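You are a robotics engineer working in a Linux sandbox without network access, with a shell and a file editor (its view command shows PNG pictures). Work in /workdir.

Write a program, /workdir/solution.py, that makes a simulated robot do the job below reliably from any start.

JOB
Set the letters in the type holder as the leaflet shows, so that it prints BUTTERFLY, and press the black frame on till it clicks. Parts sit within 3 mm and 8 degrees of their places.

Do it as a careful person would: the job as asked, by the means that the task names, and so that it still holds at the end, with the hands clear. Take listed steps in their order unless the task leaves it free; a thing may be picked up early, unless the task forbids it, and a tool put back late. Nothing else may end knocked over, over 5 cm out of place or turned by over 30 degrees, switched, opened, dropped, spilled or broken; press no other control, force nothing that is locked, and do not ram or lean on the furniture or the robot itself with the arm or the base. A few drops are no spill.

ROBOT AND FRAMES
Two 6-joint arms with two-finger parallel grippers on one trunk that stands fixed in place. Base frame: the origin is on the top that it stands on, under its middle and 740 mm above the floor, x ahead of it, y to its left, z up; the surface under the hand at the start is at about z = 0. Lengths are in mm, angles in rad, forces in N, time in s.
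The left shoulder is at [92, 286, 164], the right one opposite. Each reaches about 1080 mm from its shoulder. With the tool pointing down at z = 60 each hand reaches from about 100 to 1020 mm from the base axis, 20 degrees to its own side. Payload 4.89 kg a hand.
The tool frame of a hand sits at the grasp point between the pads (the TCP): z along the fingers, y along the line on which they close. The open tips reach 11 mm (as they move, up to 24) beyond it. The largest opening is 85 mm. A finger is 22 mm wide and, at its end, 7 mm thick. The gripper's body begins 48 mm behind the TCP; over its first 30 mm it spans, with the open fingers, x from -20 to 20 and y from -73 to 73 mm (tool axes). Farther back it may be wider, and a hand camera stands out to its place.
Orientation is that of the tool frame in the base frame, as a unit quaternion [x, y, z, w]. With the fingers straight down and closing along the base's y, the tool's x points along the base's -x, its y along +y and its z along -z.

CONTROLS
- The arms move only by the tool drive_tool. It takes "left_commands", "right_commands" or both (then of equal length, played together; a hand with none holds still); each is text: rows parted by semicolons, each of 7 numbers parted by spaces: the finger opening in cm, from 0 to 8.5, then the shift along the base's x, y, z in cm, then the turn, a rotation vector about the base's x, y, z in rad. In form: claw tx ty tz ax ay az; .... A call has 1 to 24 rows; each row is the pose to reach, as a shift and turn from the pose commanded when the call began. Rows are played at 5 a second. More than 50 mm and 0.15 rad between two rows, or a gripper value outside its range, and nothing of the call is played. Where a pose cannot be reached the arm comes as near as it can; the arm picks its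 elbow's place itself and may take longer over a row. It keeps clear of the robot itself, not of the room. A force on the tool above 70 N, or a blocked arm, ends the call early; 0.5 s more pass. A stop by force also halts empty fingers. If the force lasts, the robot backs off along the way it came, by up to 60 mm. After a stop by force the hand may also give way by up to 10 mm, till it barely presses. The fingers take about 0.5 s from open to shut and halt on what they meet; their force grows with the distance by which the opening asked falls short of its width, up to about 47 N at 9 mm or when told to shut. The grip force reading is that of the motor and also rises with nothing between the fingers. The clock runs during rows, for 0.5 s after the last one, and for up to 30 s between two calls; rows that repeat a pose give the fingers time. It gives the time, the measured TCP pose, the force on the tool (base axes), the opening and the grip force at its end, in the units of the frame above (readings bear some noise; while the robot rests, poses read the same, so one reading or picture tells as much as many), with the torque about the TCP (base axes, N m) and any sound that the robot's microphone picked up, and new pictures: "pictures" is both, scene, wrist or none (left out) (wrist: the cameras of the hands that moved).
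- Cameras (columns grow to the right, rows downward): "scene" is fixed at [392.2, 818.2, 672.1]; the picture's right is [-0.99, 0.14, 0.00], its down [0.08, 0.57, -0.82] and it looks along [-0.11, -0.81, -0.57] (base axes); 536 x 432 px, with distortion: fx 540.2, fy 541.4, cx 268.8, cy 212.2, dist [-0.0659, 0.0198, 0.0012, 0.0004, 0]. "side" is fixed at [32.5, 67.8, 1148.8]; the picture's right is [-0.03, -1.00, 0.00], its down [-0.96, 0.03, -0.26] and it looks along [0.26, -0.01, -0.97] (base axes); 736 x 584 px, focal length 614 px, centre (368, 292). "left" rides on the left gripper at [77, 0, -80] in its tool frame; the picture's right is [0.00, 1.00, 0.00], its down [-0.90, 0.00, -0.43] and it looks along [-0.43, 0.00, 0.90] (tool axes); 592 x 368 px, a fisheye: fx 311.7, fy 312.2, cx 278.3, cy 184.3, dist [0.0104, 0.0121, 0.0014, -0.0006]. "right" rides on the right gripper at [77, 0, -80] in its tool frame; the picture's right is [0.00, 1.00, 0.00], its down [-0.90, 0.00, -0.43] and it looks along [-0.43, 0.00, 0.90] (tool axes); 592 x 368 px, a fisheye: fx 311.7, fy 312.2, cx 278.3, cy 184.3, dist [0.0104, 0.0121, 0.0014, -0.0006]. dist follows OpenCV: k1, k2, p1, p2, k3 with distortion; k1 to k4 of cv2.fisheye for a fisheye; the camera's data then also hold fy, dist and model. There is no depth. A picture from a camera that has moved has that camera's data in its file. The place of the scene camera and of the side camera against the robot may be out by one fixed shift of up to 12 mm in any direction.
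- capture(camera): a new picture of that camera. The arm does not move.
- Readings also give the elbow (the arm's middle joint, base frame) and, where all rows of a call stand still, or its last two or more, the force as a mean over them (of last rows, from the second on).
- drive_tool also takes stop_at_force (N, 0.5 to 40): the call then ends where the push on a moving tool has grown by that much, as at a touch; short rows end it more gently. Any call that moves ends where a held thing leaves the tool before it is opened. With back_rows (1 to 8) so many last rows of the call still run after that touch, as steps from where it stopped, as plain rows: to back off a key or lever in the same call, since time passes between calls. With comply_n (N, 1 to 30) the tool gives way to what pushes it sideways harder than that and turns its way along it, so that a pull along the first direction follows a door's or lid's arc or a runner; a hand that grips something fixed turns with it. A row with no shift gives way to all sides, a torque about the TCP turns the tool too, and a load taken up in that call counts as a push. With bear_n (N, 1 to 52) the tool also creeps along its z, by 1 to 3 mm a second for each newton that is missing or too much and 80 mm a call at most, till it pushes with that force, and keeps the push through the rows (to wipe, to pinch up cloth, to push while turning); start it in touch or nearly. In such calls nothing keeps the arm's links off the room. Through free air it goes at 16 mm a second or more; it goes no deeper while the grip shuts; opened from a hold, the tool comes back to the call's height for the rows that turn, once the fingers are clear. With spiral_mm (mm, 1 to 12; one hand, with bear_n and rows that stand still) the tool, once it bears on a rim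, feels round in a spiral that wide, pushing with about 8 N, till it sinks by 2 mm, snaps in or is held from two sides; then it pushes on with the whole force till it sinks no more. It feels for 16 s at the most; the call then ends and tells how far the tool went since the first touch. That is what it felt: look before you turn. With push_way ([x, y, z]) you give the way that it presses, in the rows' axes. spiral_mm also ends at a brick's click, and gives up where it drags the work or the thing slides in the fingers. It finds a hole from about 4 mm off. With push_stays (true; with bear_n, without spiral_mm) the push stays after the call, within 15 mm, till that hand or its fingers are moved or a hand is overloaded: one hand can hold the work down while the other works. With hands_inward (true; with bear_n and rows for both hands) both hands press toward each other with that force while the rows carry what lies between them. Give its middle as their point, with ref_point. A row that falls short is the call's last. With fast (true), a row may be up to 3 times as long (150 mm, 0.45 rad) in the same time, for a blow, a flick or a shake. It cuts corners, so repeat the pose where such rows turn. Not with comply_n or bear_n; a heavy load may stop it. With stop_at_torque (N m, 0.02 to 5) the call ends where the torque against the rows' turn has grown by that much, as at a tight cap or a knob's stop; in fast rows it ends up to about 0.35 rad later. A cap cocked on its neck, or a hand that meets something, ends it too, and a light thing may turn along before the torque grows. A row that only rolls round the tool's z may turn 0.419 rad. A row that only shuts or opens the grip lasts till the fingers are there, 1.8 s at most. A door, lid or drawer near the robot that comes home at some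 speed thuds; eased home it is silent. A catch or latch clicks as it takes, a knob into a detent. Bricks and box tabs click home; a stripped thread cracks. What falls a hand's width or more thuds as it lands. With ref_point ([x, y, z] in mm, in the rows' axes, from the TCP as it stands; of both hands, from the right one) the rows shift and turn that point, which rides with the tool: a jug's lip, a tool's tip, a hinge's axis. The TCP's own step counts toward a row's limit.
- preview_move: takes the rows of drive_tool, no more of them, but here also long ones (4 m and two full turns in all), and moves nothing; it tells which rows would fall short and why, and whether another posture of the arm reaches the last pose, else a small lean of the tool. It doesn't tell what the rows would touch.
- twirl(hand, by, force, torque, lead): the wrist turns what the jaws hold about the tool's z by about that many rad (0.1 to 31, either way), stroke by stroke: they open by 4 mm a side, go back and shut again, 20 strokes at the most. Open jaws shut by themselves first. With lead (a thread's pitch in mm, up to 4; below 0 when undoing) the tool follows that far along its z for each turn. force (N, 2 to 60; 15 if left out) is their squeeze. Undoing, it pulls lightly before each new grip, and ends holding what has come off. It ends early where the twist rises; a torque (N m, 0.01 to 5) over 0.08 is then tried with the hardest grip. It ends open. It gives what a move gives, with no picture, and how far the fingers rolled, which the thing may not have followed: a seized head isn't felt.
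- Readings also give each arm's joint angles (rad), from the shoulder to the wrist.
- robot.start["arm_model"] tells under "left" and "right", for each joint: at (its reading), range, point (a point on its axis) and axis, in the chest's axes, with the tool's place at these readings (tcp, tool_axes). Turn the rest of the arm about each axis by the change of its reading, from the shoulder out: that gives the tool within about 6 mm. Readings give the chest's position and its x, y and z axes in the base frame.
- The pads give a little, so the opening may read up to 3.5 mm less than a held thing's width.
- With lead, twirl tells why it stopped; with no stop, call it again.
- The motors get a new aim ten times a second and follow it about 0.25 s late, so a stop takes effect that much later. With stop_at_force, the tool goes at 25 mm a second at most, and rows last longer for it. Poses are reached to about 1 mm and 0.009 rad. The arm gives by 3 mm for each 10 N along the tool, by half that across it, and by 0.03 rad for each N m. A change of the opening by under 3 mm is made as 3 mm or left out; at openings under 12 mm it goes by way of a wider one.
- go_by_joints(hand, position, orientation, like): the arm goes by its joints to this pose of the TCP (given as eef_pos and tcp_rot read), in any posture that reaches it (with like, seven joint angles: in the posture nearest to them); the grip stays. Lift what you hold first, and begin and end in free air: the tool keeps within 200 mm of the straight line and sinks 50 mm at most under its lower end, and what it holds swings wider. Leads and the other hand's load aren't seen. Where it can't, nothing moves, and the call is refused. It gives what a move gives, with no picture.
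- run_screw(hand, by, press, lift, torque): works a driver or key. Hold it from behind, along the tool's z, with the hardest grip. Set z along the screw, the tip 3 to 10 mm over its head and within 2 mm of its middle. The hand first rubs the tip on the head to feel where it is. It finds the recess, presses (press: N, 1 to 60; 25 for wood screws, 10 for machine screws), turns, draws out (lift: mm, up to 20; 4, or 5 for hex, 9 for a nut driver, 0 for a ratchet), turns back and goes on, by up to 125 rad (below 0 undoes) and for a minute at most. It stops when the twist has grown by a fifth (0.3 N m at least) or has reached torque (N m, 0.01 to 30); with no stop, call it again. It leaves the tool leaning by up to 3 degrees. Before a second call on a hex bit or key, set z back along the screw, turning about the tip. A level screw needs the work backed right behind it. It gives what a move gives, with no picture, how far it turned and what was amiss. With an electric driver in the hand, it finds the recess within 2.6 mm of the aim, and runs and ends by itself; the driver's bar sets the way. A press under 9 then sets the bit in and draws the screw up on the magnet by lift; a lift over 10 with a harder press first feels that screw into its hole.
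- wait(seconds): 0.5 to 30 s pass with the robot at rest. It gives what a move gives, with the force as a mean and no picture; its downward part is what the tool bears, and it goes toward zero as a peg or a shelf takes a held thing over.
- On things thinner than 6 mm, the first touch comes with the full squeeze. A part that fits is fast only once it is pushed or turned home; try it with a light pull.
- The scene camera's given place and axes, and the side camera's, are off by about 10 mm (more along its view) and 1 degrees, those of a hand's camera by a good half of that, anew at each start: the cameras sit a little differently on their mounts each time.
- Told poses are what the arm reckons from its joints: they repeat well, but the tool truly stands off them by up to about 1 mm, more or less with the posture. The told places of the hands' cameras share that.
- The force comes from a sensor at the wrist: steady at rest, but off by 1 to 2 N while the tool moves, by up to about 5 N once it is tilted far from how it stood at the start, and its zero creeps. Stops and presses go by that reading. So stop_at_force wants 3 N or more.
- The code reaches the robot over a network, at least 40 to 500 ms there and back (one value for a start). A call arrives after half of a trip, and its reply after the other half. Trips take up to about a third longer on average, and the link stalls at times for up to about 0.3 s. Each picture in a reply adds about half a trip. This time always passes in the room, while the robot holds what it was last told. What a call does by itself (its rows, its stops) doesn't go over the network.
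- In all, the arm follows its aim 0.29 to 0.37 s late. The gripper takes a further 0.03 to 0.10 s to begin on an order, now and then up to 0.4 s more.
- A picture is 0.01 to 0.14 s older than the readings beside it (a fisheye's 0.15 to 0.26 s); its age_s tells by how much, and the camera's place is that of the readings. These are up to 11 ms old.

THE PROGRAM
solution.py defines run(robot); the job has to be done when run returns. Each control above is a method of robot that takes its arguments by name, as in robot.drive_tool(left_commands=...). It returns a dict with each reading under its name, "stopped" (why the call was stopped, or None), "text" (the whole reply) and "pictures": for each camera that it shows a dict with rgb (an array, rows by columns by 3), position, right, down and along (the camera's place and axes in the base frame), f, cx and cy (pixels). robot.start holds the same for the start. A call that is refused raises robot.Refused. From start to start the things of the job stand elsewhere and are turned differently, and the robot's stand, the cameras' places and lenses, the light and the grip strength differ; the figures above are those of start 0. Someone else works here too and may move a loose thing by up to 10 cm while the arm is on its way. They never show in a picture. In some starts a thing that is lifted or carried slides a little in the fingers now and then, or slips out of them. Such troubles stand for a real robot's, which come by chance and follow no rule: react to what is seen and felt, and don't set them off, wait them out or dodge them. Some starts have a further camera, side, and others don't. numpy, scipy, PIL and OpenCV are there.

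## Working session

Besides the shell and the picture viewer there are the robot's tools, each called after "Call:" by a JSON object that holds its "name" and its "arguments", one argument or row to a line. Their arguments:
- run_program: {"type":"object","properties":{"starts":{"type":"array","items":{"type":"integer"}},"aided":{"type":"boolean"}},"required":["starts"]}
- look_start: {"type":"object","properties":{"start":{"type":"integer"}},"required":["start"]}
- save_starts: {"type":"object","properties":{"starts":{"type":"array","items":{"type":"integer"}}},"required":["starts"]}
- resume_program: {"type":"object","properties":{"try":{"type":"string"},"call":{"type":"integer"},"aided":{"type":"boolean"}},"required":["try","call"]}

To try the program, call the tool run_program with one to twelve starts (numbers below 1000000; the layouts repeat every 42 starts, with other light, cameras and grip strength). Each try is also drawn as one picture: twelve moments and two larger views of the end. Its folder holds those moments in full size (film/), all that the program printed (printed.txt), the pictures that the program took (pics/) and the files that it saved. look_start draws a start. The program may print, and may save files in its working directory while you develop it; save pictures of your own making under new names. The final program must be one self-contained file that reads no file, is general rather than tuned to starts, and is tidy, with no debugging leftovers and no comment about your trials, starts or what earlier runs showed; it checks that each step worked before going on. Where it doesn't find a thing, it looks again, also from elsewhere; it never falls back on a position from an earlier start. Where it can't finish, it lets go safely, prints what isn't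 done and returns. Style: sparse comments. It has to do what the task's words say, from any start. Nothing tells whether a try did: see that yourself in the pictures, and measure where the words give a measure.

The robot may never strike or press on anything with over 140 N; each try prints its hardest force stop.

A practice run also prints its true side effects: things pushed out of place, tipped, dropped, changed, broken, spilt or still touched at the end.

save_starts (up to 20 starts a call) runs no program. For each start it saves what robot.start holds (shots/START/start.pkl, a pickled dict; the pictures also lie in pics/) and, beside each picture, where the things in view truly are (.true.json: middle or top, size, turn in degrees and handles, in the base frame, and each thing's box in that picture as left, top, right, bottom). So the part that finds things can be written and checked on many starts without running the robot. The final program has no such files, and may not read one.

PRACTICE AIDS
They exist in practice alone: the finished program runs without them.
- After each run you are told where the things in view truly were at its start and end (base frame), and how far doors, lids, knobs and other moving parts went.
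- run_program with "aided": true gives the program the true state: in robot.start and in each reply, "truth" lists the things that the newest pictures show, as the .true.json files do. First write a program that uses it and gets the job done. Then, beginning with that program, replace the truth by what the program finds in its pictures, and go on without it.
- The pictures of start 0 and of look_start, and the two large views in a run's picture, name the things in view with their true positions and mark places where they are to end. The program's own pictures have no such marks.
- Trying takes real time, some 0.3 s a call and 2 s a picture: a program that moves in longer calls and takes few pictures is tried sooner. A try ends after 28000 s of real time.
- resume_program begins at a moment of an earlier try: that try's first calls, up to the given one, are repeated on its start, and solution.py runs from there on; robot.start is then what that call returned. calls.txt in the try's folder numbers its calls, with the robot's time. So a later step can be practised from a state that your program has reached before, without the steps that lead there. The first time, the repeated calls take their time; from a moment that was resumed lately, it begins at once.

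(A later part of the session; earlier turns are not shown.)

```bash
cd /workdir; cat src/c_view.py src/d_shapes.py src/e_cell.py
```

```text
# ---------------------------------------------------------------- pictures

BINS = 12


def sample(image, uv):
    flat = uv.reshape(-1, 2).astype(np.float32)
    padded = np.resize(flat, (-(-max(len(flat), 1) // 1024), 1024, 2))
    values = cv2.remap(image, padded, None, cv2.INTER_CUBIC, borderMode=cv2.BORDER_REPLICATE)
    return values.reshape(-1, *image.shape[2:])[:len(flat)].reshape(uv.shape[:-1] + image.shape[2:])


def blur(image, sigma):
    return cv2.GaussianBlur(image, (0, 0), sigma)


def disc(radius):
    return cv2.getStructuringElement(cv2.MORPH_ELLIPSE, (2 * radius + 1, 2 * radius + 1))


class View:
    """A picture of a hand camera, with the capsules of the robot's links as they stood."""

    def __init__(self, arm, picture, links):
        self.arm, self.lens, self.links = arm, picture, links
        axes = Rotation.from_matrix(np.column_stack([picture['right'], picture['down'], picture['along']])).as_matrix()
        self.tool = pose(place(arm.tcp), axes @ MOUNT[:3, :3].T)
        self.fingers = hand_boxes(arm.gap, True).at(self.tool)
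        self.rgb = picture['rgb']
        self.size = np.array(self.rgb.shape[1::-1])
        self.focal, self.centre = np.array([picture['f'], picture['fy']]), np.array([picture['cx'], picture['cy']])

    @property
    def camera(self):
        return self.tool @ MOUNT @ self.arm.mount

    @property
    def eye(self):
        return place(self.camera)

    @property
    def tone(self):
        return self.filtered()[0]

    def bend(self, angle):
        return angle * np.polyval([*self.lens['dist'][::-1], 1], angle ** 2)

    def pixels(self, local):
        radius = norm(local[..., :2], axis=-1, keepdims=True) + 1e-9
        return self.centre + self.focal * local[..., :2] / radius * self.bend(np.arctan2(radius, local[..., 2:]))

    def project(self, points):
        camera = self.camera
        return self.pixels((points - place(camera)) @ camera[:3, :3])

    def rays(self, uv):
        flat = (uv - self.centre) / self.focal
        radius = norm(flat, axis=-1, keepdims=True) + 1e-9
        angles = np.linspace(0, 1.5, 300)
        angle = np.interp(radius, self.bend(angles), angles)
        return np.concatenate([flat / radius * np.sin(angle), np.cos(angle)], -1) @ self.camera[:3, :3].T

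    def ground(self, uv, height):
        """Where the rays of these pixels meet a level."""
        rays = self.rays(uv)
        return self.eye + rays * (height - self.eye[2]) / np.minimum(rays[..., 2:], -0.05)

    def shows(self, points, boxes=Boxes(), margin=4):
        """Whether the points are in the picture, and behind neither the robot nor the boxes."""
        uv, eye = self.project(points), self.eye
        seen = ((uv > margin) & (uv < self.size - 1 - margin)).all(-1)
        seen[seen] = ~(self.fingers.grown(1) + boxes).hide(points[seen], eye)
        for a, b, radius in self.links:
            seen[seen] = segment_distance(a, b, eye, points[seen]) > radius - 12
        return seen

    @functools.lru_cache(maxsize=48)
    def filtered(self):
        """Tones with even noise; the strength, from 0 to 1, and the direction of sharp edges."""
        tone = blur(np.sqrt(self.rgb.astype(np.float32) + 8), 0.6)
        dy, dx = np.gradient(blur(tone, 0.6), axis=(0, 1))
        xx, xy, yy = (blur(dot(a, b), 0.7) for a, b in ((dx, dx), (dx, dy), (dy, dy)))
        slope = np.sqrt(np.hypot(xx - yy, 2 * xy))
        sharp = slope - 0.8 * cv2.morphologyEx(slope, cv2.MORPH_OPEN, disc(4))
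        sharp = np.maximum(sharp - 1.5 * np.median(sharp), 0)
        ridge = np.clip(4 * slope / (cv2.dilate(slope, disc(1)) + 1e-6) - 3, 0, 1)
        return tone, ridge * sharp / (sharp + 0.12), np.arctan2(2 * xy, xx - yy) / 2

    def evidence(self, reach):
        """For each direction of an edge's normal, how much speaks for such an edge within reach of each pixel."""
        _, strength, direction = self.filtered()
        maps = np.array([strength * np.maximum(np.cos(2 * (direction - i * np.pi / BINS)), 0) ** 3 for i in range(BINS)])
        maps = np.array([blur(cv2.dilate(m, disc(reach - 1)), 0.4 * reach + 0.3) for m in maps])
        return np.pad(maps - 0.7 * maps.mean(0), ((0, 0), (1, 1), (1, 1)))

    def clutter(self, points, radius):
        """How many edges of differing directions lie within so many mm of each point."""
        _, strength, direction = self.filtered()
        sums = cv2.integral(np.maximum(strength - 0.2, 0)[..., None] * np.dstack([direction * 0 + 1, np.cos(2 * direction), np.sin(2 * direction)]))
        uv, half = self.project(points), radius * self.focal / norm(points - self.eye, axis=1, keepdims=True)
        (u0, v0), (u1, v1) = (np.clip(uv + side * half + 1, 0, self.size).astype(int).T for side in (-1, 1))
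        inside = sums[v1, u1] - sums[v0, u1] - sums[v1, u0] + sums[v0, u0]
        return (inside[:, 0] - norm(inside[:, 1:], axis=1)) / half[:, 0]

    def trace(self, points, directions):
        """Pixels of edge points and the edges' normals, which point to their right."""
        uv = self.project(points)
        along = unit(self.project(points + 0.1 * directions) - uv + 1e-9)
        return uv, along[..., ::-1] * [-1, 1]

    def find_edges(self, uv, normals, colours, reach):
        """Distance along each normal to the edge nearby, and how far it can be trusted."""
        steps = np.arange(-reach - 1, reach + 1.01, 0.25)
        profiles = sample(self.tone, uv[:, None] + steps[:, None] * normals[:, None])
        change, steps = profiles[:, 4:] - profiles[:, :-4], steps[2:-2]
        slope = np.where(colours.any(1)[:, None], dot(change, colours[:, None]), norm(change, axis=2))
        before, here, after = slope[:, :-2], slope[:, 1:-1], slope[:, 2:]
        peaks = np.where((here >= before) & (here > after), np.maximum(here, 0), 0)
        pick = np.arange(len(uv)), np.argmax(np.sqrt(peaks) * np.exp(-0.5 * (steps[1:-1] / reach) ** 2), 1)
        shift = (before - after)[pick] / np.minimum((before - 2 * here + after)[pick], -1e-6) / 8
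        return steps[1:-1][pick[1]] + np.clip(shift, -0.25, 0.25), np.clip((peaks[pick] - 0.15) / 0.6, 0, 1)


# ---------------------------------------------------------------- models of the things

PITCH = 17.2
HOLDER_TOP, POCKET_FLOOR, BOARD_TOP, FRAME_REST = 32, 21.7, 8, 17
HALF_HEIGHT = 15.5
ANY, BRASS, WOOD, DARK = (0, 0, 0), (0.5, 0.85, 0), (0.7, 0, -0.7), (0.58, 0.58, 0.58)


def edge(a, b, spacing, colour=ANY):
    """Points along an edge: place, direction, and the change of colour from its left to its right."""
    a, b = np.array(a, float), np.array(b, float)
    count = max(2, round(norm(b - a) / spacing))
    share = 0.06 + 0.88 * (np.arange(count) + 0.5) / count
    return np.hstack([a + np.outer(share, b - a), np.tile([*unit(b - a), *colour], (count, 1))])


def outline(x, y, z, spacing, colour=ANY, middle=0):
    """A level rectangle; the ends of a long one get more points."""
    corners = np.array([(-x, -y, z), (x, -y, z), (x, y, z), (-x, y, z)]) + middle * X
    return np.vstack([edge(corners[i - 1], corners[i], spacing / (1 + 2 * (x > 3 * y and i % 2 == 0)), colour) for i in range(4)])


def uprights(x, y, low, high, spacing):
    return np.vstack([edge((a, b, low), (a, b, high), spacing) for a, b in grid([-x, x], [-y, y])])


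class Shape:
    def __init__(self, edges, boxes):
        self.edges, self.boxes = np.vstack([np.zeros((0, 9)), *edges]), boxes


def pocket_x(index):
    return (4 - index) * PITCH


# A stamp's z points to its rubber face, its y to the top of its letter; the origin is its middle.
STAMP = Shape([outline(7, 11.95, -15.2, 4), outline(7, 11.95, -6.5, 4), uprights(6.9, 11.9, -15.5, -6.5, 4),
               uprights(6.85, 8.9, -6.5, 13, 4), outline(6.7, 8.6, 14.2, 3)],
              Boxes.spanning((-7, 7, -12, 12, -15.5, -6.5), (-6.8, 6.8, -8.7, 8.7, -6.5, 14.2)))
HOLDER = Shape([outline(83.95, 23.3, HOLDER_TOP, 6)] + [outline(7.7, 12.85, 30.9, 5, BRASS, pocket_x(i)) for i in range(9)],
               Boxes.spanning((-85, 85, -28, 28, 0, 20), (-84, 84, -23.2, 23.2, 20, 31)))
BOARD = Shape([outline(124.5, 114.5, BOARD_TOP, 7, WOOD)], Boxes.spanning((-130, 130, -120, 120, 0, BOARD_TOP)))
FRAME = Shape([outline(83.9, 20.9, 7.85, 4), outline(76.6, 10, 7.85, 4), outline(83.9, 20.8, 0, 5)],
              Boxes.spanning((-84, 84, -21, -10, 0, 7.9), (-84, 84, 10, 21, 0, 7.9),
                             (-84, -76.5, -10, 10, 0, 7.9), (76.5, 84, -10, 10, 0, 7.9)))
LEAFLET = Shape([edge((0, 210, 0), (0, -210, 0), 8), edge((0, -210, 0), (50, -210, 100), 8), edge((50, 210, 100), (0, 210, 0), 8)],
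                Boxes.spanning((0, 300, -210, 210, -3, 297)).at(turn(Y, 0.464)))
TABLE_END = edge((0, -200, 0), (0, 200, 0), 5)
WALL = Shape([TABLE_END], Boxes.spanning((5, 300, -1500, 1500, 0, 1200)))
SHELF = Shape([TABLE_END], Boxes.spanning((5, 600, -1500, 1500, 0, 280)))
ACROSS = turn(Z, -np.pi / 2)


LEVEL = np.array([30, 30, 0.1, 0.001, 0.001, 0.5])
NEARLY_LEVEL = np.array([30, 30, 1, 0.004, 0.004, 0.5])
LOOSE = np.array([30, 30, 3, 0.15, 0.15, 0.5])


class Thing:
    def __init__(self, shape, T=pose(), slack=LEVEL):
        self.shape, self.pose, self.expected, self.slack = shape, T, T, slack

    @property
    def boxes(self):
        return self.shape.boxes.at(self.pose)

    @property
    def middle(self):
        return place(self.pose)


# ---------------------------------------------------------------- moving among the things

TABLE = Boxes.spanning((-900, 900, -900, 900, -100, 0))
TRANSIT_GAP = 18
BEARINGS = (0.7, 1.4, 0, -0.5)


def parked(bearing=BEARINGS[0]):
    """Joint angles of an arm that stands up out of the way."""
    return np.array([bearing, -0.05, 0.55, 0.5, np.pi / 2, 0])


class Cell:
    """Both arms and what they must keep clear of. One arm works while the other is parked."""

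    def __init__(self, robot):
        self.left, self.right = self.arms = Arm(robot, 'left'), Arm(robot, 'right')
        self.things, self.holder = [], None
        self.load = Boxes()

    def other(self, arm):
        return self.left if arm is self.right else self.right

    def obstacles(self, but=()):
        return sum((thing.boxes for thing in self.things if thing not in but), TABLE)

    def support(self, points):
        """Height of the table or the board under each point."""
        boards = sum((thing.boxes for thing in self.things if thing.shape is BOARD), Boxes())
        return BOARD_TOP * (boards.distance(points * [1, 1, 0] + Z) < 0)

    def is_parked(self, arm):
        return abs(arm.joints - parked())[1:5].max() < 0.05

    def room(self, arm, poses, opening, but=(), idle=None):
        """Distance of the hand from the things at each pose; far below zero where the arm cannot go.

        The other arm is taken to have the joint angles idle, or else to stay as it is.
        """
        joints = arm.solve(poses)
        room = np.full(len(poses), -1e3)
        free = np.isfinite(joints).all(-1)
        free[free] = arm.freedom(joints[free], POLE + self.other(arm).links(idle)) > 0
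        if free.any():
            obstacles = self.obstacles(but)
            gap = (hand_boxes(opening) + self.load).gap_to(obstacles, poses[free])
            _, trunk, hand = arm.chain(joints[free])
            for a, b, radius in trunk[4:5] + hand[:2]:
                gap = np.minimum(gap, obstacles.distance(np.stack([a, b])).min(0) - radius - 10)
            room[free] = gap
        return room

    def leg(self, arm, a, b, opening, need):
        """A clear path between two sets of joint angles: straight if it can be, else as the joints go."""
        ends = place(arm.chain(np.array([a, b]))[0])
        count = int(max(norm(ends[1] - ends[0]) / 7, abs(b - a).sum() / 0.03)) + 2
        share = np.linspace(0, 1, count)[:, None]
        swung = arm.chain(a + share * (b - a))[0]
        for path in pose(ends[0] + share * (ends[1] - ends[0]), swung[:, :3, :3]), swung:
            if abs(np.diff(arm.solve(path), axis=0)).max() < 0.12:
                if self.room(arm, path[2:-1:2], opening).min(initial=1e3) >= need:
                    return path[1:]
        return None

    def route(self, arm, goal, opening):
        ends = np.array([arm.aim, goal])
        raised = [pose(height * Z) @ end for end in ends for height in (50, 150)]
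        raised += [end @ pose(-90 * Z) for end in ends]
        hubs = pose(grid([300, 440], [-420 * arm.sign, -200 * arm.sign, 40 * arm.sign], [220, 360]), DOWN[:3, :3])
        nodes = arm.solve(np.concatenate([ends, raised, hubs]))
        nodes[-len(hubs):, 5] = nodes[:2, 5].mean()
        poses = arm.chain(nodes)[0]
        need = np.minimum(self.room(arm, poses, opening) - 1, TRANSIT_GAP)
        usable = [i for i in range(len(nodes)) if i < 2 or need[i] >= TRANSIT_GAP]
        need[:2] = np.maximum(need[:2], -1e3)
        time = np.maximum(norm(place(poses)[:, None] - place(poses), axis=-1) / 230, abs(nodes[:, None] - nodes).max(-1) / 0.7)
        reached, queue = {0: []}, [(time[0, i] + time[i, 1] + 0.3 * (i != 1), time[0, i], 0, i) for i in usable[1:]]
        heapq.heapify(queue)
        while queue and 1 not in reached:
            _, spent, a, b = heapq.heappop(queue)
            path = None if b in reached else self.leg(arm, nodes[a], nodes[b], opening, min(need[a], need[b]))
            if path is not None:
                reached[b] = reached[a] + [path]
                for c in usable:
                    if c not in reached:
                        total = spent + 0.3 + time[b, c]
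                        heapq.heappush(queue, (total + time[c, 1] + 0.3 * (c != 1), total, b, c))
        return reached.get(1)

    def travel(self, arm, goal, opening=None, **options):
        """Take the hand to a pose through free air."""
        opening = arm.opening if opening is None else opening
        for _ in range(3):
            legs = self.route(arm, goal, max(opening, arm.gap))
            if legs is None:
                raise NoWay('no clear way for the arm')
            stopped = None
            for path in legs:
                stopped = stopped or arm.follow(path, opening, **(options if path is legs[-1] else {}))
            if not stopped:
                return
            if stopped != 'fell short':
                raise Trouble(stopped)
        raise NoWay('the arm falls short')

    def park(self, arm, joints):
        if abs(arm.joints - joints)[:5].max() > 0.05:
            self.travel(arm, arm.chain(np.append(joints[:5], np.clip(arm.joints[5], -1.5, 1.5)))[0])

    def snap(self, arm):
        """The picture that came with the arm's last reply, or a new one."""
        pictures = arm.reply.get('pictures') or {}
        if arm.side not in pictures:
            pictures = arm.robot.capture(camera=arm.side)['pictures']
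        return View(arm, pictures[arm.side], POLE + arm.links()[:5] + self.other(arm).links())

    def look(self, point, distance, towards=Z, within=2, arms=None, right=None):
        """Take a picture of a point from within an angle of the given side; None where no arm can."""
        leans = np.array([(0, 0, 0)] + [lean * np.array([np.cos(t), np.sin(t), 0]) for lean in (0.25, 0.5, 0.75, 1)
                                        for t in np.arange(12) * np.pi / 6])
        leans = leans[rot(leans)[:, :, 2] @ unit(towards) > np.cos(within)]
        sights = (pose(point, rot(leans))[:, None] @ DOWN @ turn(Z, np.arange(12) * np.pi / 6)).reshape(-1, 4, 4)
        variants = [(1, 0, 0), (1.3, 0, 1.5), (1.1, 0.5, 1.2), (1.1, -0.5, 1.2)]
        cameras = np.concatenate([sights @ pose(-far * distance * Z) @ turn(Y, aside) @ turn(X, -0.13) for far, aside, _ in variants])
        poses, eyes = cameras @ inv(MOUNT), place(cameras)
        wish = 9 * np.arccos(np.clip(unit(eyes - point) @ unit(towards), -1, 1)) + np.repeat(np.array(variants)[:, 2], len(sights))
        if right is not None:
            wish += 9 * (1 - cameras[:, :3, 0] @ right)
        options = []
        for arm in arms or self.arms:
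            joints, opening = arm.solve(poses), self.sight_opening(arm)
            cost = wish + abs(joints - arm.joints).max(-1) + norm(place(poses) - place(arm.tcp), axis=-1) / 300
            cost += 2 * (not self.is_parked(self.other(arm)))
            fine = self.room(arm, poses, opening, idle=parked()) > TRANSIT_GAP
            for a, b, radius in POLE + arm.chain(joints)[1] + self.other(arm).links(parked()):
                fine &= segment_distance(a, b, eyes, point + 0 * eyes) > radius - 15
            options += [(cost[i], i, arm.sign, arm) for i in np.flatnonzero(fine)]
        for _, i, _, arm in sorted(options)[:4]:
            self.park(self.other(arm), parked())
            try:
                self.travel(arm, poses[i], self.sight_opening(arm), hold=2, pictures='wrist')
                return self.snap(arm)
            except NoWay:
                continue
        return None

    def sight_opening(self, arm):
        return arm.opening if len(self.load.poses) else WIDE
```

```bash
cd /workdir; cat src/f_grasp.py src/g_fit.py
```

```text
# ---------------------------------------------------------------- ways to hold a stamp

# The hold for setting a stamp: from above, clear of the letter before it, the camera over the empty pockets.
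SETTING_GRIP = pose([-3, 0, 21.5]) @ DOWN
APPROACH = 50
SPARE = 12


def stamp_grips():
    """Tool poses in the stamp's frame, with the width held, the area under each pad, and a number for each tool direction."""
    grips = []
    foot = Boxes.spanning((-9, 9, -15, 15, -16, -6.5))
    for closing, width, across, depth, face in ((Y, 18, X, Z, grid(np.arange(-6.5, 7), np.arange(-6, 14))),
                                                (X, 14, Y, Z, grid(np.arange(-8.5, 9), np.arange(-6, 14))),
                                                (Z, 31, X, Y, grid(np.arange(-6, 7), np.arange(-8, 9)))):
        centres = grid(np.arange(-16, 17, 2), np.arange(-16, 25, 2)) @ [across, depth]
        for sign, pitch in itertools.product((1, -1), np.arange(36) * np.pi / 18):
            axes = pose(R=np.column_stack([np.cross(sign * closing, -depth), sign * closing, -depth]))
            poses = pose(centres) @ axes @ turn(Y, pitch) @ pose(-15 * Z)
            under = apply(inv(poses), face @ [across, depth])
            area = ((abs(under[..., 0]) < 11) & (abs(under[..., 2] - 6) < 18)).sum(1)
            fine = (area > 55) & ((hand_boxes(width, True).gap_to(foot, poses) > 1.5) | (width == 31))
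            kind = len(grips)
            grips += [(T, width, a, kind) for T, a in zip(poses[fine], area[fine])]
    return [np.array(column) for column in zip(*grips)]


GRIPS, GRIP_WIDTHS, GRIP_AREAS, GRIP_KINDS = stamp_grips()


def tilt(T):
    return np.arccos(np.clip(T[..., 2, 2], -1, 1))


def lean(tools):
    return np.pi - tilt(tools)


class Grasp:
    """How to take a stamp, and where to put it down if it cannot go straight to the holder."""

    def __init__(self, arm, bearing, grip, width, away, kind):
        self.arm, self.idle, self.grip, self.width, self.away = arm, parked(bearing), grip, width, away
        self.name = arm.side, bearing, kind
        self.stand = self.stand_away = None


class Planner:
    def __init__(self, cell):
        self.cell = cell

    def ways_in(self, arm, idle, tools, opening, but):
        """For each tool pose, the shift to a free pose from which it is reached in a line; nan where there is none."""
        ways = np.full((len(tools), 3), np.nan)
        clear = self.cell.room(arm, tools, opening, but, idle) > 1.5
        for away in APPROACH * Z + 0 * place(tools), -APPROACH * tools[:, :3, 2]:
            left = clear & np.isnan(ways[:, 0])
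            for share, need in (1, 10), (0.6, 2), (0.3, 2):
                left[left] = self.cell.room(arm, pose(share * away[left]) @ tools[left], opening, but, idle) > need
            left[left] = abs(arm.solve(pose(away[left]) @ tools[left]) - arm.solve(tools[left])).max(-1) < 0.8
            ways[left] = away[left]
        return ways

    def strain(self, arm, idle, tools):
        """A cost for coming close to the robot itself."""
        return np.maximum(0, 22 - arm.freedom(arm.solve(tools), POLE + self.cell.other(arm).links(idle))) / 12

    def grips(self, stamp):
        """The best grip of each kind that the fingers have room for, with its cost."""
        tools = stamp.pose @ GRIPS
        obstacles = self.cell.obstacles([stamp])
        gap = np.full(len(tools), -1.)
        for width in set(GRIP_WIDTHS):
            some = (GRIP_WIDTHS == width) & (lean(tools) < 1.2)
            gap[some] = (hand_boxes(width + SPARE, True) + hand_boxes(width, True)).gap_to(obstacles, tools[some], 3)
        cost = (250 / np.minimum(GRIP_AREAS, 230) - 0.3 * gap + 0.5 * lean(tools) ** 2 + 0.3 * (GRIP_WIDTHS == 14)
                + 1.5 * (GRIP_WIDTHS == 31))
        order = np.flatnonzero(gap > 1.8)
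        order = order[np.argsort(cost[order])]
        best = order[np.unique(GRIP_KINDS[order], return_index=True)[1]]
        return best, cost[best]

    def spots(self, stamp):
        """Level places with room around them, the handiest first."""
        points = grid(np.arange(150, 520, 20), np.arange(-400, 401, 20), [0])
        corners = self.cell.support(points[:, None] + grid([-32, 32], [-32, 32], [0]))
        points[:, 2] = corners.max(1)
        others = [thing for thing in self.cell.things if thing is not stamp and thing.shape is not BOARD]
        room = sum((thing.boxes for thing in others), Boxes()).distance(points + 15 * Z)
        reach = np.min([norm((points - arm.shoulder)[:, :2], axis=1) for arm in self.cell.arms], 0)
        cost = (norm(points - stamp.middle, axis=1) / 400 - np.minimum(room, 90) / 40 - np.minimum(reach, 400) / 100
                - 0.4 * (points[:, 2] > 0))
        chosen = []
        for i in np.argsort(cost):
            if np.ptp(corners[i]) == 0 and room[i] > 40 and all(norm(points[i] - p) > 50 for p in chosen):
                chosen.append(points[i])
        return np.array(chosen[:10]).reshape(-1, 3)

    def stands(self, stamp, rests):
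        """Poses to put the stamp down in, from which an arm can go on with it, with a cost for each arm."""
        spots = self.spots(stamp)
        stands, costs = [], []
        for rest, onward, width in rests:
            poses = (pose(spots)[:, None] @ turn(Z, np.arange(12) * np.pi / 6) @ rest).reshape(-1, 4, 4)
            able = np.array([np.isfinite(self.ways_in(arm, parked(), poses @ onward, width + SPARE + 8, [stamp])[:, 0])
                             & (self.strain(arm, parked(), poses @ onward) == 0) for arm in self.cell.arms])
            rank = np.repeat(np.arange(len(spots)), 12) * 0.1
            stands.append(poses[able.any(0)])
            costs.append((rank + ~able)[:, able.any(0)])
        return np.concatenate(stands), dict(zip(self.cell.arms, np.hstack(costs)))

    def options(self, stamp, grips, widths, kinds, costs):
        """Those of the grips that an arm can come in for, the cheapest first."""
        near, far = sorted(self.cell.arms, key=lambda arm: arm.sign * stamp.middle[1] + 120 * self.cell.is_parked(arm))
        setups = [(near, BEARINGS[0], 0)] + [(far, bearing, 0.4 + 0.1 * i) for i, bearing in enumerate(BEARINGS)]
        options = []
        for (arm, bearing, extra), width in itertools.product(setups, set(widths)):
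            some = np.flatnonzero(widths == width)
            tools = stamp.pose @ grips[some]
            ways = self.ways_in(arm, parked(bearing), tools, width + SPARE, [stamp])
            total = costs[some] + extra + self.strain(arm, parked(bearing), tools)
            options += [(cost, Grasp(arm, bearing, grips[i], width, away, kinds[i]))
                        for i, away, cost in zip(some, ways, total) if np.isfinite(away[0])]
        return [(cost, grasp) for cost, grasp in sorted(options, key=lambda option: option[0]) if grasp.name not in stamp.failed]

    def plan(self, stamp):
        """Straight to the holder if it can be; else stand it up at a free spot; else lay it down at one."""
        if tilt(stamp.pose) < 0.6:
            for cost, grasp in self.options(stamp, SETTING_GRIP[None], np.array([18]), [-1], np.zeros(1)):
                if cost < 1.7:
                    return grasp
        best, cost = self.grips(stamp)
        options = self.options(stamp, GRIPS[best], GRIP_WIDTHS[best], GRIP_KINDS[best], cost)
        for rests in (STANDING, LYING) if options else ():
            stands, stand_cost = self.stands(stamp, rests)
            for _, grasp in options:
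                arm, tools = grasp.arm, stands @ grasp.grip
                some = np.flatnonzero(lean(tools) < 1.15)
                ways = self.ways_in(arm, grasp.idle, tools[some], grasp.width + SPARE, [stamp])
                some, ways = some[np.isfinite(ways[:, 0])], ways[np.isfinite(ways[:, 0])]
                if len(some):
                    swing = abs(arm.solve(tools[some]) - arm.solve(stamp.pose @ grasp.grip)).max(-1)
                    j = np.argmin(stand_cost[arm][some] + 0.3 * swing + 2 * self.strain(arm, grasp.idle, tools[some]))
                    grasp.stand, grasp.stand_away = stands[some[j]], ways[j]
                    return grasp
        return None


def raising(rest, width):
    """A resting pose of a lying stamp, with a grip that can stand it up."""
    tools = rest @ GRIPS
    fine = ((GRIP_WIDTHS == width) & (abs(lean(tools) - 1) < 0.11) & (lean(GRIPS) < 0.75) & (tools[:, 2, 0] > 0)
            & (hand_boxes(width, True).gap_to(TABLE, tools) > 2))
    return rest, GRIPS[np.argmax(GRIP_AREAS * fine)], width


UPRIGHT = pose(HALF_HEIGHT * Z)
UPSIDE_DOWN = UPRIGHT @ turn(X, np.pi)
ON_BROAD_SIDE = [pose(7 * Z) @ turn(Y, sign * np.pi / 2) for sign in (1, -1)]
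ON_NARROW_SIDE = [pose(10.9 * Z) @ turn(X, sign * 1.72) for sign in (1, -1)]
STANDING = [(UPRIGHT, SETTING_GRIP, 18)]
LYING = [raising(rest, 18) for rest in ON_BROAD_SIDE] + [raising(rest, 14) for rest in ON_NARROW_SIDE]


# ---------------------------------------------------------------- fitting models to pictures

def visible_edges(shape, T, view, boxes=Boxes()):
    """Points, directions and colours of those edge points that the view shows of a shape at pose T."""
    points, directions = apply(T, shape.edges[:, :3]), shape.edges[:, 3:6] @ T[:3, :3].T
    seen = view.shows(points, shape.boxes.grown(-0.25).at(T) + boxes)
    return points[seen], directions[seen], shape.edges[seen, 6:]


def direction_bin(normals):
    return np.round(np.arctan2(normals[..., 1], normals[..., 0]) * BINS / np.pi).astype(int) % BINS


def search(shape, poses, shifts, views, reach):
    """How well the edges show, for each pose moved by each of the shifts. The shifts have to be small."""
    total, count = np.zeros((len(poses), len(shifts))), np.zeros(len(poses))
    middle = place(poses).mean(0)
    for view in views:
        points, directions = apply(poses, shape.edges[:, :3]), shape.edges[:, 3:6] @ np.swapaxes(poses[:, :3, :3], 1, 2)
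        eyes = apply(inv(poses), view.eye[None])
        seen = view.shows(points) & ~shape.boxes.grown(-0.25).hide(shape.edges[None, :, :3], eyes)
        uv, normals = view.trace(points, directions)
        maps = view.evidence(reach)
        bins = direction_bin(normals)
        moves = (view.project(middle + shifts) - view.project(middle)).astype(np.float32)
        for i in np.flatnonzero(seen.any(1)):
            u, v = (np.clip(uv[i, seen[i], k, None].astype(np.float32) + moves[:, k] + 1.5, 0, view.size[k] + 1).astype(int)
                    for k in (0, 1))
            total[i] += maps[bins[i, seen[i], None], v, u].sum(0)
        count += seen.sum(1)
    return total / (count[:, None] + 0.15 * len(shape.edges))


def sweep(shape, rests, positions, views):
    """The best of the poses that a shape takes when each resting pose is carried to each of the positions."""
    edges = shape.edges[::1 + len(shape.edges) // 130]
    scores = np.zeros((len(rests), len(positions)))
    for view, (i, rest) in itertools.product(views, enumerate(rests)):
        uv, normals = view.trace(apply(rest, edges[:, :3]) + positions[:, None], edges[:, 3:6] @ rest[:3, :3].T)
        u, v = np.moveaxis(np.clip(uv + 1.5, 0, view.size + 1).astype(int), -1, 0)
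        scores[i] += view.evidence(3)[direction_bin(normals), v, u].mean(1)
    i, j = np.unravel_index(np.argmax(scores), scores.shape)
    return pose(positions[j]) @ rests[i]


def fit(things, views, reaches, boxes=Boxes(), arms=()):
    """Move the things, and the camera mounts of the given arms, until the models' edges lie on the pictures'.

    Each thing is drawn to its expected pose as firmly as its slack says. Tells the share of edge points that match.
    """
    slack = np.concatenate([thing.slack for thing in things] + [MOUNT_SLACK] * len(arms))
    for reach in reaches:
        rows, misses, trust = [], [], []
        for (i, thing), view in itertools.product(enumerate(things), views):
            points, directions, colours = visible_edges(thing.shape, thing.pose, view, boxes)
            uv, normals = view.trace(points, directions)
            miss, weight = view.find_edges(uv, normals, colours, reach)
            slope = 100 * dot(view.project(points[:, None] + 0.01 * np.eye(3)) - uv[:, None], normals[:, None])
            row = np.zeros((len(points), len(slack) // 6, 6))
            row[:, i] = np.hstack([slope, np.cross(points - thing.middle, slope)])
            if view.arm in arms:
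                axes = view.camera[:3, :3]
                row[:, len(things) + arms.index(view.arm)] = -np.hstack([slope @ axes, np.cross(points - view.eye, slope) @ axes])
            rows.append(row.reshape(-1, len(slack)))
            misses.append(miss)
            trust.append(weight)
        rows, misses, trust = np.vstack(rows), np.concatenate(misses), np.concatenate(trust)
        pull = np.concatenate([offset(thing.pose, thing.expected) for thing in things] + [-offset(pose(), arm.mount) for arm in arms])
        left = misses
        for scale in np.maximum(0.8, reach / np.linspace(1.2, 4, 6)):
            weighted = rows.T * trust / (1 + (left / scale) ** 2) ** 2
            step = np.linalg.solve(weighted @ rows + np.diag(slack ** -2), weighted @ misses + pull / slack ** 2)
            left = misses - rows @ step
        steps = step.reshape(-1, 6)
        for thing, step in zip(things, steps):
            thing.pose = displaced(thing.pose, step)
        for arm, step in zip(arms, steps[len(things):]):
            arm.mount = arm.mount @ twist(step)
    return (trust * np.exp(-left ** 2)).sum() / (len(trust) + 10)


def locate(shape, around, spread, swing, views, step=5, heights=(0,), slack=LEVEL, boxes=Boxes()):
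    """Find a level thing within so many mm and rad of a pose. Tells how well it matches, too."""
    size = np.ptp(shape.edges[:, :2], axis=0).max()
    positions = place(around) + grid(*(np.arange(-(s // step), s // step + 1) * step for s in spread), heights)
    angles = np.linspace(-swing, swing, 2 * int(swing * size / step / 2.5) + 1)
    thing = Thing(shape, sweep(shape, turn(Z, angles) @ pose(R=around[:3, :3]), positions, views), slack)
    return thing, fit([thing], views, (4, 3, 2, 2), boxes)


def calibrate(arm, thing, views):
    """Work out how the camera sits on the hand from several views of a thing. Tells how well they then agree."""
    arm.mount, start, points = pose(), thing.pose, thing.shape.edges[::5, :3]
    sightings = [locate(thing.shape, start, (39, 39), 0.06, [view], 3, np.arange(-24, 25, 6), LEVEL + 12 * np.eye(6)[2])[0] for view in views]
    seen = [view.project(apply(sighting.pose, points)) for view, sighting in zip(views, sightings)]

    def misses(v):
        arm.mount, thing.pose = twist(v[:6]), displaced(start, v[6:])
        return np.concatenate([(view.project(apply(thing.pose, points)) - uv).ravel() / 4 for view, uv in zip(views, seen)]
                              + [v[:6] / MOUNT_SLACK, offset(thing.pose, thing.expected) / thing.slack])

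    misses(least_squares(misses, np.zeros(12), x_scale=np.tile(MOUNT_SLACK, 2)).x)
    return fit([thing], views, (3, 2, 1.5), arms=[arm])
```

```bash
cd /workdir; cat src/i_stamps.py src/j_scene.py
```

```text
# ---------------------------------------------------------------- finding and reading the stamps

STEM, BOWL = [(-4.1, -7), (-4.1, 7)], [(-4.1, 5.6), (1.4, 5.6), (3.1, 4.8), (3.8, 2.7), (3, 0.4), (1.3, -0.6), (-4.1, -0.6)]
STROKES = {
    'A': [[(-4.4, -7), (0, 6.8), (4.4, -7)], [(-2.6, -2.3), (2.6, -2.3)]],
    'B': [STEM, [(-4.1, 5.6), (1.3, 5.6), (2.9, 4.9), (3.5, 3.2), (2.8, 1.3), (1.2, 0.4), (-4.1, 0.4)],
          [(1.2, 0.4), (3.3, -0.7), (4.1, -2.7), (3.3, -4.8), (1.4, -5.6), (-4.1, -5.6)]],
    'E': [STEM, [(-4.1, 5.6), (6, 5.6)], [(-4.1, 0.3), (3.6, 0.3)], [(-4.1, -5.6), (6, -5.6)]],
    'F': [STEM, [(-4.1, 5.6), (6, 5.6)], [(-4.1, -0.2), (3.6, -0.2)]],
    'L': [STEM, [(-4.1, -5.6), (6, -5.6)]],
    'P': [STEM, [(-4.1, 5.6), (1.4, 5.6), (3.3, 4.7), (4.1, 2.4), (3.2, -0.1), (1.3, -1), (-4.1, -1)]],
    'R': [STEM, BOWL, [(0.7, -0.8), (4.2, -7)]],
    'T': [[(0, -7), (0, 5.6)], [(-6, 5.6), (6, 5.6)]],
    'U': [[(-4.1, 7), (-4.1, -2), (-3.2, -4.4), (-1.2, -5.6), (1.2, -5.6), (3.2, -4.4), (4.1, -2), (4.1, 7)]],
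    'V': [[(-4.4, 7), (0, -6.8), (4.4, 7)]],
    'Y': [[(-4.4, 7), (0, -0.6), (4.4, 7)], [(0, -0.6), (0, -7)]]}
LETTERS = sorted(STROKES)
FACE_GRID = grid(np.linspace(-7.6, 7.6, 39), np.linspace(-9.2, 9.2, 47), [0])
# Where a letter reads the right way round: the rubber face, seen from within, and the label on the front.
FACES = [(pose([0, 0, 15], np.diag([-1, 1, 1])), 1), (pose([0, -9, 5.7], np.column_stack([X, Z, -Y])), 0.76)]
HALF_TURN = turn(Z, np.pi)


def ink(strokes):
    """Distance from a letter's outline over FACE_GRID; below zero on the letter."""
    beside = np.min([segment_distance(np.array([*a, 0.]), np.array([*b, 0.]), FACE_GRID, FACE_GRID + 1e-3)
                     for stroke in strokes for a, b in zip(stroke, stroke[1:])], 0) - 1.03
    return np.maximum(beside, (abs(FACE_GRID[:, :2]) - [5.2, 6.6]).max(1)).reshape(39, 47).astype(np.float32)


def lettered(distance):
    """The shape of a stamp with the edges of its letter."""
    outward = np.dstack([*np.gradient(distance, 0.4), 0 * distance]).reshape(-1, 3)
    on = np.flatnonzero((abs(distance.ravel()) < 0.2) & (norm(outward, axis=1) > 0.95))[::5]
    points = apply(FACES[0][0], FACE_GRID[on] - distance.reshape(-1, 1)[on] * outward[on])
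    return Shape([STAMP.edges, np.hstack([points, np.cross(Z, outward[on] * [-1, 1, 1]), np.tile(DARK, (len(on), 1))])], STAMP.boxes)


GLYPHS = [blur(np.clip(ink(STROKES[letter]), -0.2, 0.2), 1.3)[4:-4, 4:-4] for letter in LETTERS]
LETTERED = {letter: lettered(ink(STROKES[letter])) for letter in LETTERS}


def read_letter(T, views, boxes):
    """How like each letter a stamp at pose T looks."""
    likeness, total = np.zeros(len(LETTERS)), 0
    for view, (face, scale) in itertools.product(views, FACES):
        points, eye = apply(T @ face, scale * FACE_GRID), apply(inv(T @ face), view.eye)
        detail = scale * view.focal[0] * eye[2] / dot(eye, eye)
        if eye[2] > 0.3 * norm(eye) and view.shows(points.reshape(39, 47, 3)[6::13, 7::16], boxes).all():
            patch = sample(view.tone, view.project(points).reshape(39, 47, 2)) @ np.float32([0.5, 0.35, 0.15])
            likeness += detail ** 3 * np.array([cv2.matchTemplate(patch, g, cv2.TM_CCOEFF_NORMED).max() for g in GLYPHS])
            total += detail ** 3
    return likeness / max(total, 0.1)


class Stamp(Thing):
    def __init__(self, T, slack):
        super().__init__(STAMP, T, slack)
        self.letter, self.match, self.likeness = None, 0, 0
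        self.failed, self.looks = set(), 0

    def name(self, letter):
        self.letter, self.shape = letter, LETTERED.get(letter, STAMP)

    def flip(self):
        self.pose, self.expected = self.pose @ HALF_TURN, self.expected @ HALF_TURN

    def study(self, views, boxes):
        """Fit the pose, read the letter and with it tell the front from the back."""
        self.match = fit([self], views, (3, 2, 1.5), boxes)
        readings = np.array([read_letter(self.pose @ flip, views, boxes) for flip in (pose(), HALF_TURN)])
        flipped, best = np.unravel_index(np.argmax(readings), readings.shape)
        self.likeness = readings.max()
        if flipped:
            self.flip()
        if self.likeness > 0.72:
            self.name(LETTERS[best])
            fit([self], views, (2, 1.5), boxes)

    @property
    def merit(self):
        return self.match + max(0, self.likeness - 0.6) - 0.04 * (self.slack is not LEVEL)

    def is_at(self, other):
        return norm(self.middle - other.middle) < 7 and self.pose[:3, 2] @ other.pose[:3, 2] > 0.85

    def inherit(self, earlier):
        """Keep what was learnt about the same stamp before."""
        self.failed, self.looks = earlier.failed, earlier.looks
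        if not self.letter:
            if self.pose[:3, 1] @ earlier.pose[:3, 1] < 0:
                self.flip()
            self.name(earlier.letter)


RESTS = np.array([turn(Z, yaw) @ rest for rest, span in ((UPRIGHT, np.pi), (UPSIDE_DOWN, np.pi), (ON_BROAD_SIDE[0], 2 * np.pi),
                                                         (ON_NARROW_SIDE[0], 2 * np.pi)) for yaw in np.arange(0, span, np.pi / 15)])


def floors(cell, point):
    """The planes that a stamp near this point may rest on: the table, a board, or the slope over a board's edge."""
    around = grid(np.arange(-24, 25, 4), np.arange(-24, 25, 4), [0])
    around = around[norm(around, axis=1) < 25]
    heights = cell.support(point + around)
    planes = [(pose([*point[:2], height]), LEVEL) for height in set(heights)]
    if len(planes) > 1:
        planes.append((pose([*point[:2], 4.3]) @ turn(unit(np.cross(heights @ around, Z)), 0.35), LOOSE))
    if cell.holder.boxes.distance(np.array([*point[:2], HOLDER_TOP])) < 8:
        planes += [(pose([*point[:2], height]), LOOSE) for height in (POCKET_FLOOR, HOLDER_TOP)]
    return planes


def views_of(point, views, boxes, most=4):
    around = point + grid([-8, 0, 8], [-8, 0, 8], [4])
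    showing = [view for view in views if view.shows(around, boxes, 12).mean() > 0.65]
    showing.sort(key=lambda view: norm(view.eye - point))
    return [view for view in showing[:most] if norm(view.eye - point) < 1.7 * norm(showing[0].eye - point)]


def examine(cell, point, views, boxes):
    """The stamp that best explains what the views show near a point."""
    shifts = grid(np.arange(-12, 13, 1.5), np.arange(-12, 13, 1.5), [0])
    guesses = []
    for plane, slack in floors(cell, point):
        scores = search(STAMP, plane @ RESTS, shifts, views, 2)
        guesses += [(row.max(), pose(shifts[row.argmax()]) @ plane @ rest, slack) for row, rest in zip(scores, RESTS)]
    stamps = []
    for _, T, slack in sorted(guesses, key=lambda guess: -guess[0]):
        if len(stamps) < 6 and not any(slack is s.slack and abs(place(T) - s.middle).max() < 3 and
                                       abs(T[:3, :3].T @ s.pose[:3, :3]).diagonal().min() > 0.95 and T[:3, 2] @ s.pose[:3, 2] > 0
                                       for s in stamps):
            stamps.append(Stamp(T, slack))
    for stamp in stamps:
        stamp.study(views, boxes)
    return max(stamps, key=lambda stamp: stamp.merit)


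def busy_spots(cell, centre, spread, views, boxes):
    """Points around which the views show many edges, the busiest first; and points that no view shows."""
    axes = [np.arange(c - s, c + s, 4) for c, s in zip(centre, spread)]
    points = grid(*axes, [16])
    points[:, 2] += cell.support(points)
    total, weight = np.zeros(len(points)), np.zeros(len(points))
    free = boxes.distance(points) > 5
    for view in views:
        distance = norm(points - view.eye, axis=1)
        near = free & (distance < 330)
        near[near] = view.shows(points[near], boxes + view.fingers.grown(7), 12)
        total[near] += view.clutter(points[near], 15) * (200 / distance[near]) ** 3
        weight[near] += (200 / distance[near]) ** 3
    busy, spots = total / (weight + 0.05), []
    while busy.max() > 2.2:
        spots.append(points[busy.argmax()])
        busy[norm(points - spots[-1], axis=1) < 18] = 0
    return spots, points[free & (weight < 0.3)]


def find_stamps(cell, spots, views, boxes):
    """The stamps that the views show at these spots, apart from the known things in the boxes."""
    found = []
    for spot in spots:
        others = sum((stamp.boxes for stamp in found if stamp.merit > 0.75), boxes)
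        some = views_of(spot, views, boxes)
        if some and others.distance(spot) > (5 if cell.holder.boxes.distance(spot) < 20 else 8):
            found.append(examine(cell, spot, some, others))
    kept = []
    for stamp in sorted(found, key=lambda stamp: -stamp.merit):
        if stamp.merit > 0.45 and sum((other.boxes for other in kept), boxes).distance(stamp.middle) > 6:
            if stamp.boxes.gap_to(sum((other.boxes for other in kept), Boxes()), pose()[None]) > -2.5:
                kept.append(stamp)
    return kept


# ---------------------------------------------------------------- keeping track of the table

def chroma(view, points):
    logs = np.log(sample(blur(view.tone, 1.5), view.project(points)))
    return 2 * (logs[:, ::2] - logs[:, 1:2])


class Scene(Cell):
    """The cell, with what the cameras have found in it."""

    def __init__(self, robot):
        super().__init__(robot)
        self.frame = self.leaflet = None
        self.seated, self.unseen = [], np.zeros((0, 3))
        self.unknown = Thing(Shape([], Boxes.spanning((0, 750, -700, 700, 0, 70), (690, 900, -900, 900, 0, 1200))))
        self.ends = {self.right: Thing(WALL, ACROSS @ pose(570 * X)), self.left: Thing(SHELF, inv(ACROSS) @ pose(570 * X))}
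        self.slope = Thing(Shape([], (LEAFLET.boxes.grown(260 * Y)).at(pose(390 * X))))
        self.things = [self.unknown, self.slope, *self.ends.values()]

    @property
    def stamps(self):
        return [thing for thing in self.things if isinstance(thing, Stamp) and thing not in self.seated]

    def in_the_way(self, but=()):
        """The things that may hide others."""
        some = [self.holder, self.frame, self.leaflet] + self.seated + self.stamps
        return sum((thing.boxes for thing in some if thing in self.things and thing not in but), Boxes())

    def replace(self, old, new):
        self.things = [thing for thing in self.things if thing is not old] + [new] * (new is not None)
        return new

    def overview(self, arm, x, y):
        view = self.look(np.array([x, y, 0.]), 400, arms=[arm], right=Y)
        if view is None:
            raise Trouble('the table cannot be seen')
        return view

    def find_holder(self, arm):
        for x, y in (330, 0), (260, -100), (260, 100):
            view = self.overview(arm, x, y)
            holder, match = locate(HOLDER, pose([x - 50, y, 0]) @ ACROSS, (160, 200), 0.5, [view], 5, (-12, 0, 12), LEVEL + 12 * np.eye(6)[2])
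            if match > 0.5:
                ray = holder.middle + HOLDER_TOP * Z - view.eye
                return Thing(HOLDER, pose(-ray * holder.middle[2] / ray[2]) @ holder.pose), view
        raise Trouble('the holder is not to be seen')

    def calibrate(self, arm):
        """Find the holder and, from several views of it, how the arm's camera sits."""
        for attempt in range(3):
            if attempt or self.holder is None:
                holder, self.survey_view = self.find_holder(arm)
                self.holder = self.replace(self.holder, holder)
            views = [self.look(self.holder.middle + 16 * Z, 190 + 15 * attempt, arms=[arm], right=right)
                     for right in (Y, arm.sign * X, -arm.sign * X)]
            if all(views) and calibrate(arm, self.holder, views) > 0.5:
                return views
        raise Trouble('the views of the holder do not agree')

    def find_surroundings(self, arm):
        """The board and the table's end on one side, and whatever else lies about there."""
        x, y, _ = self.holder.middle
        for shift in 0, 70, -70:
            view = self.overview(arm, x + 30 - abs(shift), y - (320 + shift) * arm.sign)
            board, match = locate(BOARD, pose([x + 50, y - 245 * arm.sign, 0]), (130, 130), 0.4, [view], 6)
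            if match > 0.3:
                self.things.append(board)
                break
        end, match = locate(self.ends[arm].shape, pose([x, y, 0]) @ self.ends[arm].pose @ pose(80 * X), (0, 130), 0, [view], 3)
        if match > 0.3:
            self.ends[arm] = self.replace(self.ends[arm], end)
        return view

    def find_clutter(self, views):
        """Mark everything large that is neither bare table nor known."""
        xs, ys = np.arange(130, 700, 10), np.arange(-750, 750, 10)
        points = grid(xs, ys, [5])
        known = sum((thing.boxes for thing in self.things), Boxes()).grown(12)
        odd = np.zeros(len(points), np.uint8)
        for view in views:
            seen = view.shows(points, known) & (norm(points - view.eye, axis=1) < 600)
            colours = chroma(view, points[seen])
            odd[seen] |= (colours - np.median(colours, 0)) @ [0.7, 0.7] > 0.25
        odd = cv2.morphologyEx(odd.reshape(len(xs), -1), cv2.MORPH_CLOSE, disc(1))
        odd = cv2.morphologyEx(odd, cv2.MORPH_OPEN, np.ones((3, 3)))
        spans = []
        for i in range(0, len(xs), 3):
            runs = np.flatnonzero(np.diff(odd[i:i + 3].max(0), prepend=0, append=0)).reshape(-1, 2)
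            spans += [(xs[i] - 5, xs[i] + 25, ys[a] - 5, ys[b - 1] + 5, 0, 60) for a, b in runs]
        self.things.append(Thing(Shape([], Boxes.spanning(*spans))))

    def tour(self, arm):
        """Views of one side of the table."""
        stops = [(170, 170), (170, 340), (0, 340), (0, 170), (-170, 340), (-170, 170), (170 * arm.sign, 0)]
        x, y, _ = self.holder.middle
        views = [self.look(np.array([max(110, x + dx), y - dy * arm.sign, 15]), 235, 1e-3 * X + Z, 0.6, [arm]) for dx, dy in stops]
        return [view for view in views if view]

    def survey(self):
        for arm in self.arms:
            arm.slide(pose(max(0, 350 - place(arm.tcp)[2]) * Z) @ arm.aim)
        views, wide = [], []
        for arm in self.right, self.left:
            views += self.calibrate(arm)
            if arm is self.right:
                self.leaflet, match = locate(LEAFLET, pose(self.holder.middle + 200 * X), (120, 120), 0.2, [self.survey_view], 6)
                if match > 0.25:
                    self.slope.pose = self.leaflet.pose @ pose(-390 * X)
            wide.append(self.find_surroundings(arm))
            views += self.tour(arm)
        boards = [thing for thing in self.things if thing.shape is BOARD]
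        fit([self.holder] + boards, views + wide, (3, 2, 2, 1.5), arms=self.arms)
        self.leaflet, match = locate(LEAFLET, pose((self.holder.middle - self.leaflet.middle) * Y) @ self.leaflet.pose, (0, 120), 0, views, 3)
        if match > 0.25:
            self.replace(self.slope, self.leaflet)
        self.find_frame(wide[:1], views)
        self.replace(self.unknown, Thing(WALL, self.leaflet.pose @ pose(180 * X)))
        self.find_clutter(wide)
        self.unseen = self.scan(views, self.holder.middle, (330, 470))

    def find_frame(self, wide, near):
        around = pose(self.holder.middle + [130, -260, FRAME_REST]) @ ACROSS
        frame, match = locate(FRAME, around, (150, 180), 0.6, wide)
        near = views_of(frame.middle, near, Boxes())
        if near:
            frame, match = locate(FRAME, frame.pose, (10, 16), 0.04, near, 2)
        if match > 0.3:
            self.frame = self.replace(self.frame, frame)

    def seat(self, index):
        return self.holder.pose @ pose([pocket_x(index), 0, POCKET_FLOOR + HALF_HEIGHT])

    def follow_holder(self, view, spread, swing, hidden=Boxes()):
        """Measure the holder anew, and carry its stamps along. Tells whether it was seen."""
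        level = pose(self.holder.middle * [1, 1, 0]) @ turn(Z, yaw(self.holder.pose))
        hidden = hidden + self.in_the_way([self.holder] + self.seated)
        if spread:
            level = locate(HOLDER, level, (spread, spread), swing, [view], 2 + spread / 50, boxes=hidden)[0].pose
        holder = Thing(HOLDER, level, NEARLY_LEVEL)
        change = level @ inv(self.holder.pose)
        match = fit([holder], [view], (3, 2, 1.5), sum((stamp.boxes.at(change) for stamp in self.seated), hidden))
        note('holder', match, offset(self.holder.pose, holder.pose))  # dev
        if match > 0.4:
            self.holder = self.replace(self.holder, holder)
            for index, stamp in enumerate(self.seated):
                stamp.pose = self.seat(index)
        return match > 0.4

    def recover_holder(self, arm):
        for shift in 0 * Y, 90 * Y, -90 * Y:
            view = self.look(self.holder.middle + shift + 30 * Z, 260, arms=[arm])
            if view and self.follow_holder(view, 130, 0.8):
                return
        raise Trouble('the holder is not to be seen')

    def scan(self, views, centre, spread, spots=()):
        """Add the stamps that the views show around a point. Tells which places they leave unseen."""
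        boxes = self.in_the_way()
        busy, unseen = busy_spots(self, centre, spread, views, boxes)
        clear = sum((thing.boxes for thing in self.things if not len(thing.shape.edges)), Boxes())
        self.things += find_stamps(self, [*spots, *(spot for spot in busy if clear.distance(spot) > -12)], views, boxes)
        return unseen

    def review(self, stamp, views, spread=60):
        """Look for a stamp where it is thought to be, and for new ones around it."""
        self.things.remove(stamp)
        known = self.stamps
        self.scan(views, stamp.middle, (spread, spread), [stamp.middle])
        for new in self.stamps:
            if new not in known and new.is_at(stamp):
                new.inherit(stamp)
                return new
        return None

    def inspect(self, stamp):
        """Take one more look at a stamp whose letter is in doubt, from a side not tried yet."""
        face, front = stamp.pose[:3, 2], stamp.pose[:3, 1] * np.sign(stamp.pose[0, 1])
        sides = [(Z, 1), (face + 0.8 * Z, 0.45), (0.8 * Z - front, 0.4), (0.8 * Z + front, 0.4)]
        towards, within = sides[stamp.looks]
        stamp.looks += 1
        view = self.look(stamp.middle, 160, towards, within) if towards[2] > 0.3 else None
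        if view and views_of(stamp.middle, [view], self.in_the_way([stamp])):
            self.review(stamp, [view], 30)

    def search_at(self, point):
        view = self.look(point * [1, 1, 0] + 15 * Z, 235)
        if view:
            self.scan([view], point, (150, 150))
            self.unseen = self.unseen[(norm(self.unseen - point, axis=1) > 130) | ~view.shows(self.unseen, margin=15)]
        self.unseen = self.unseen[norm((self.unseen - point)[:, :2], axis=1) > 40]

    def candidates(self, letter, hint):
        """Stamps that bear the letter, or may do so. The search goes on for as long as there are none."""
        places = [] if hint is None else [hint] + list(hint + grid([-90, 90], [-90, 90], [0]))
        tours = list(self.arms)
        while True:
            named = [stamp for stamp in self.stamps if stamp.letter == letter]
            doubtful = [stamp for stamp in self.stamps if stamp.likeness < 0.82 and stamp.looks < 4 and stamp.letter in (None, letter)]
            unread = [stamp for stamp in self.stamps if stamp.letter is None and stamp.match > 0.5]
            reachable = self.unseen[(self.unseen[:, 0] > -20) & (self.obstacles().distance(self.unseen) > 12)]
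            if named:
                return named
            elif len(places) > 4:
                self.search_at(places.pop(0))
            elif doubtful:
                self.inspect(max(doubtful, key=lambda stamp: stamp.merit - 0.1 * stamp.looks))
            elif unread:
                return unread
            elif places:
                self.search_at(places.pop(0))
            elif len(reachable) > 30:
                self.search_at(reachable[np.argmin(norm(reachable - self.holder.middle, axis=1))])
            elif tours:
                arm = tours.pop()
                views = self.tour(arm)
                self.things = [thing for thing in self.things if thing not in self.stamps or not views_of(thing.middle, views, Boxes())]
                self.scan(views, self.holder.middle - 200 * arm.sign * Y, (330, 320))
            else:
                raise Trouble(f'no stamp {letter} is to be seen')
```

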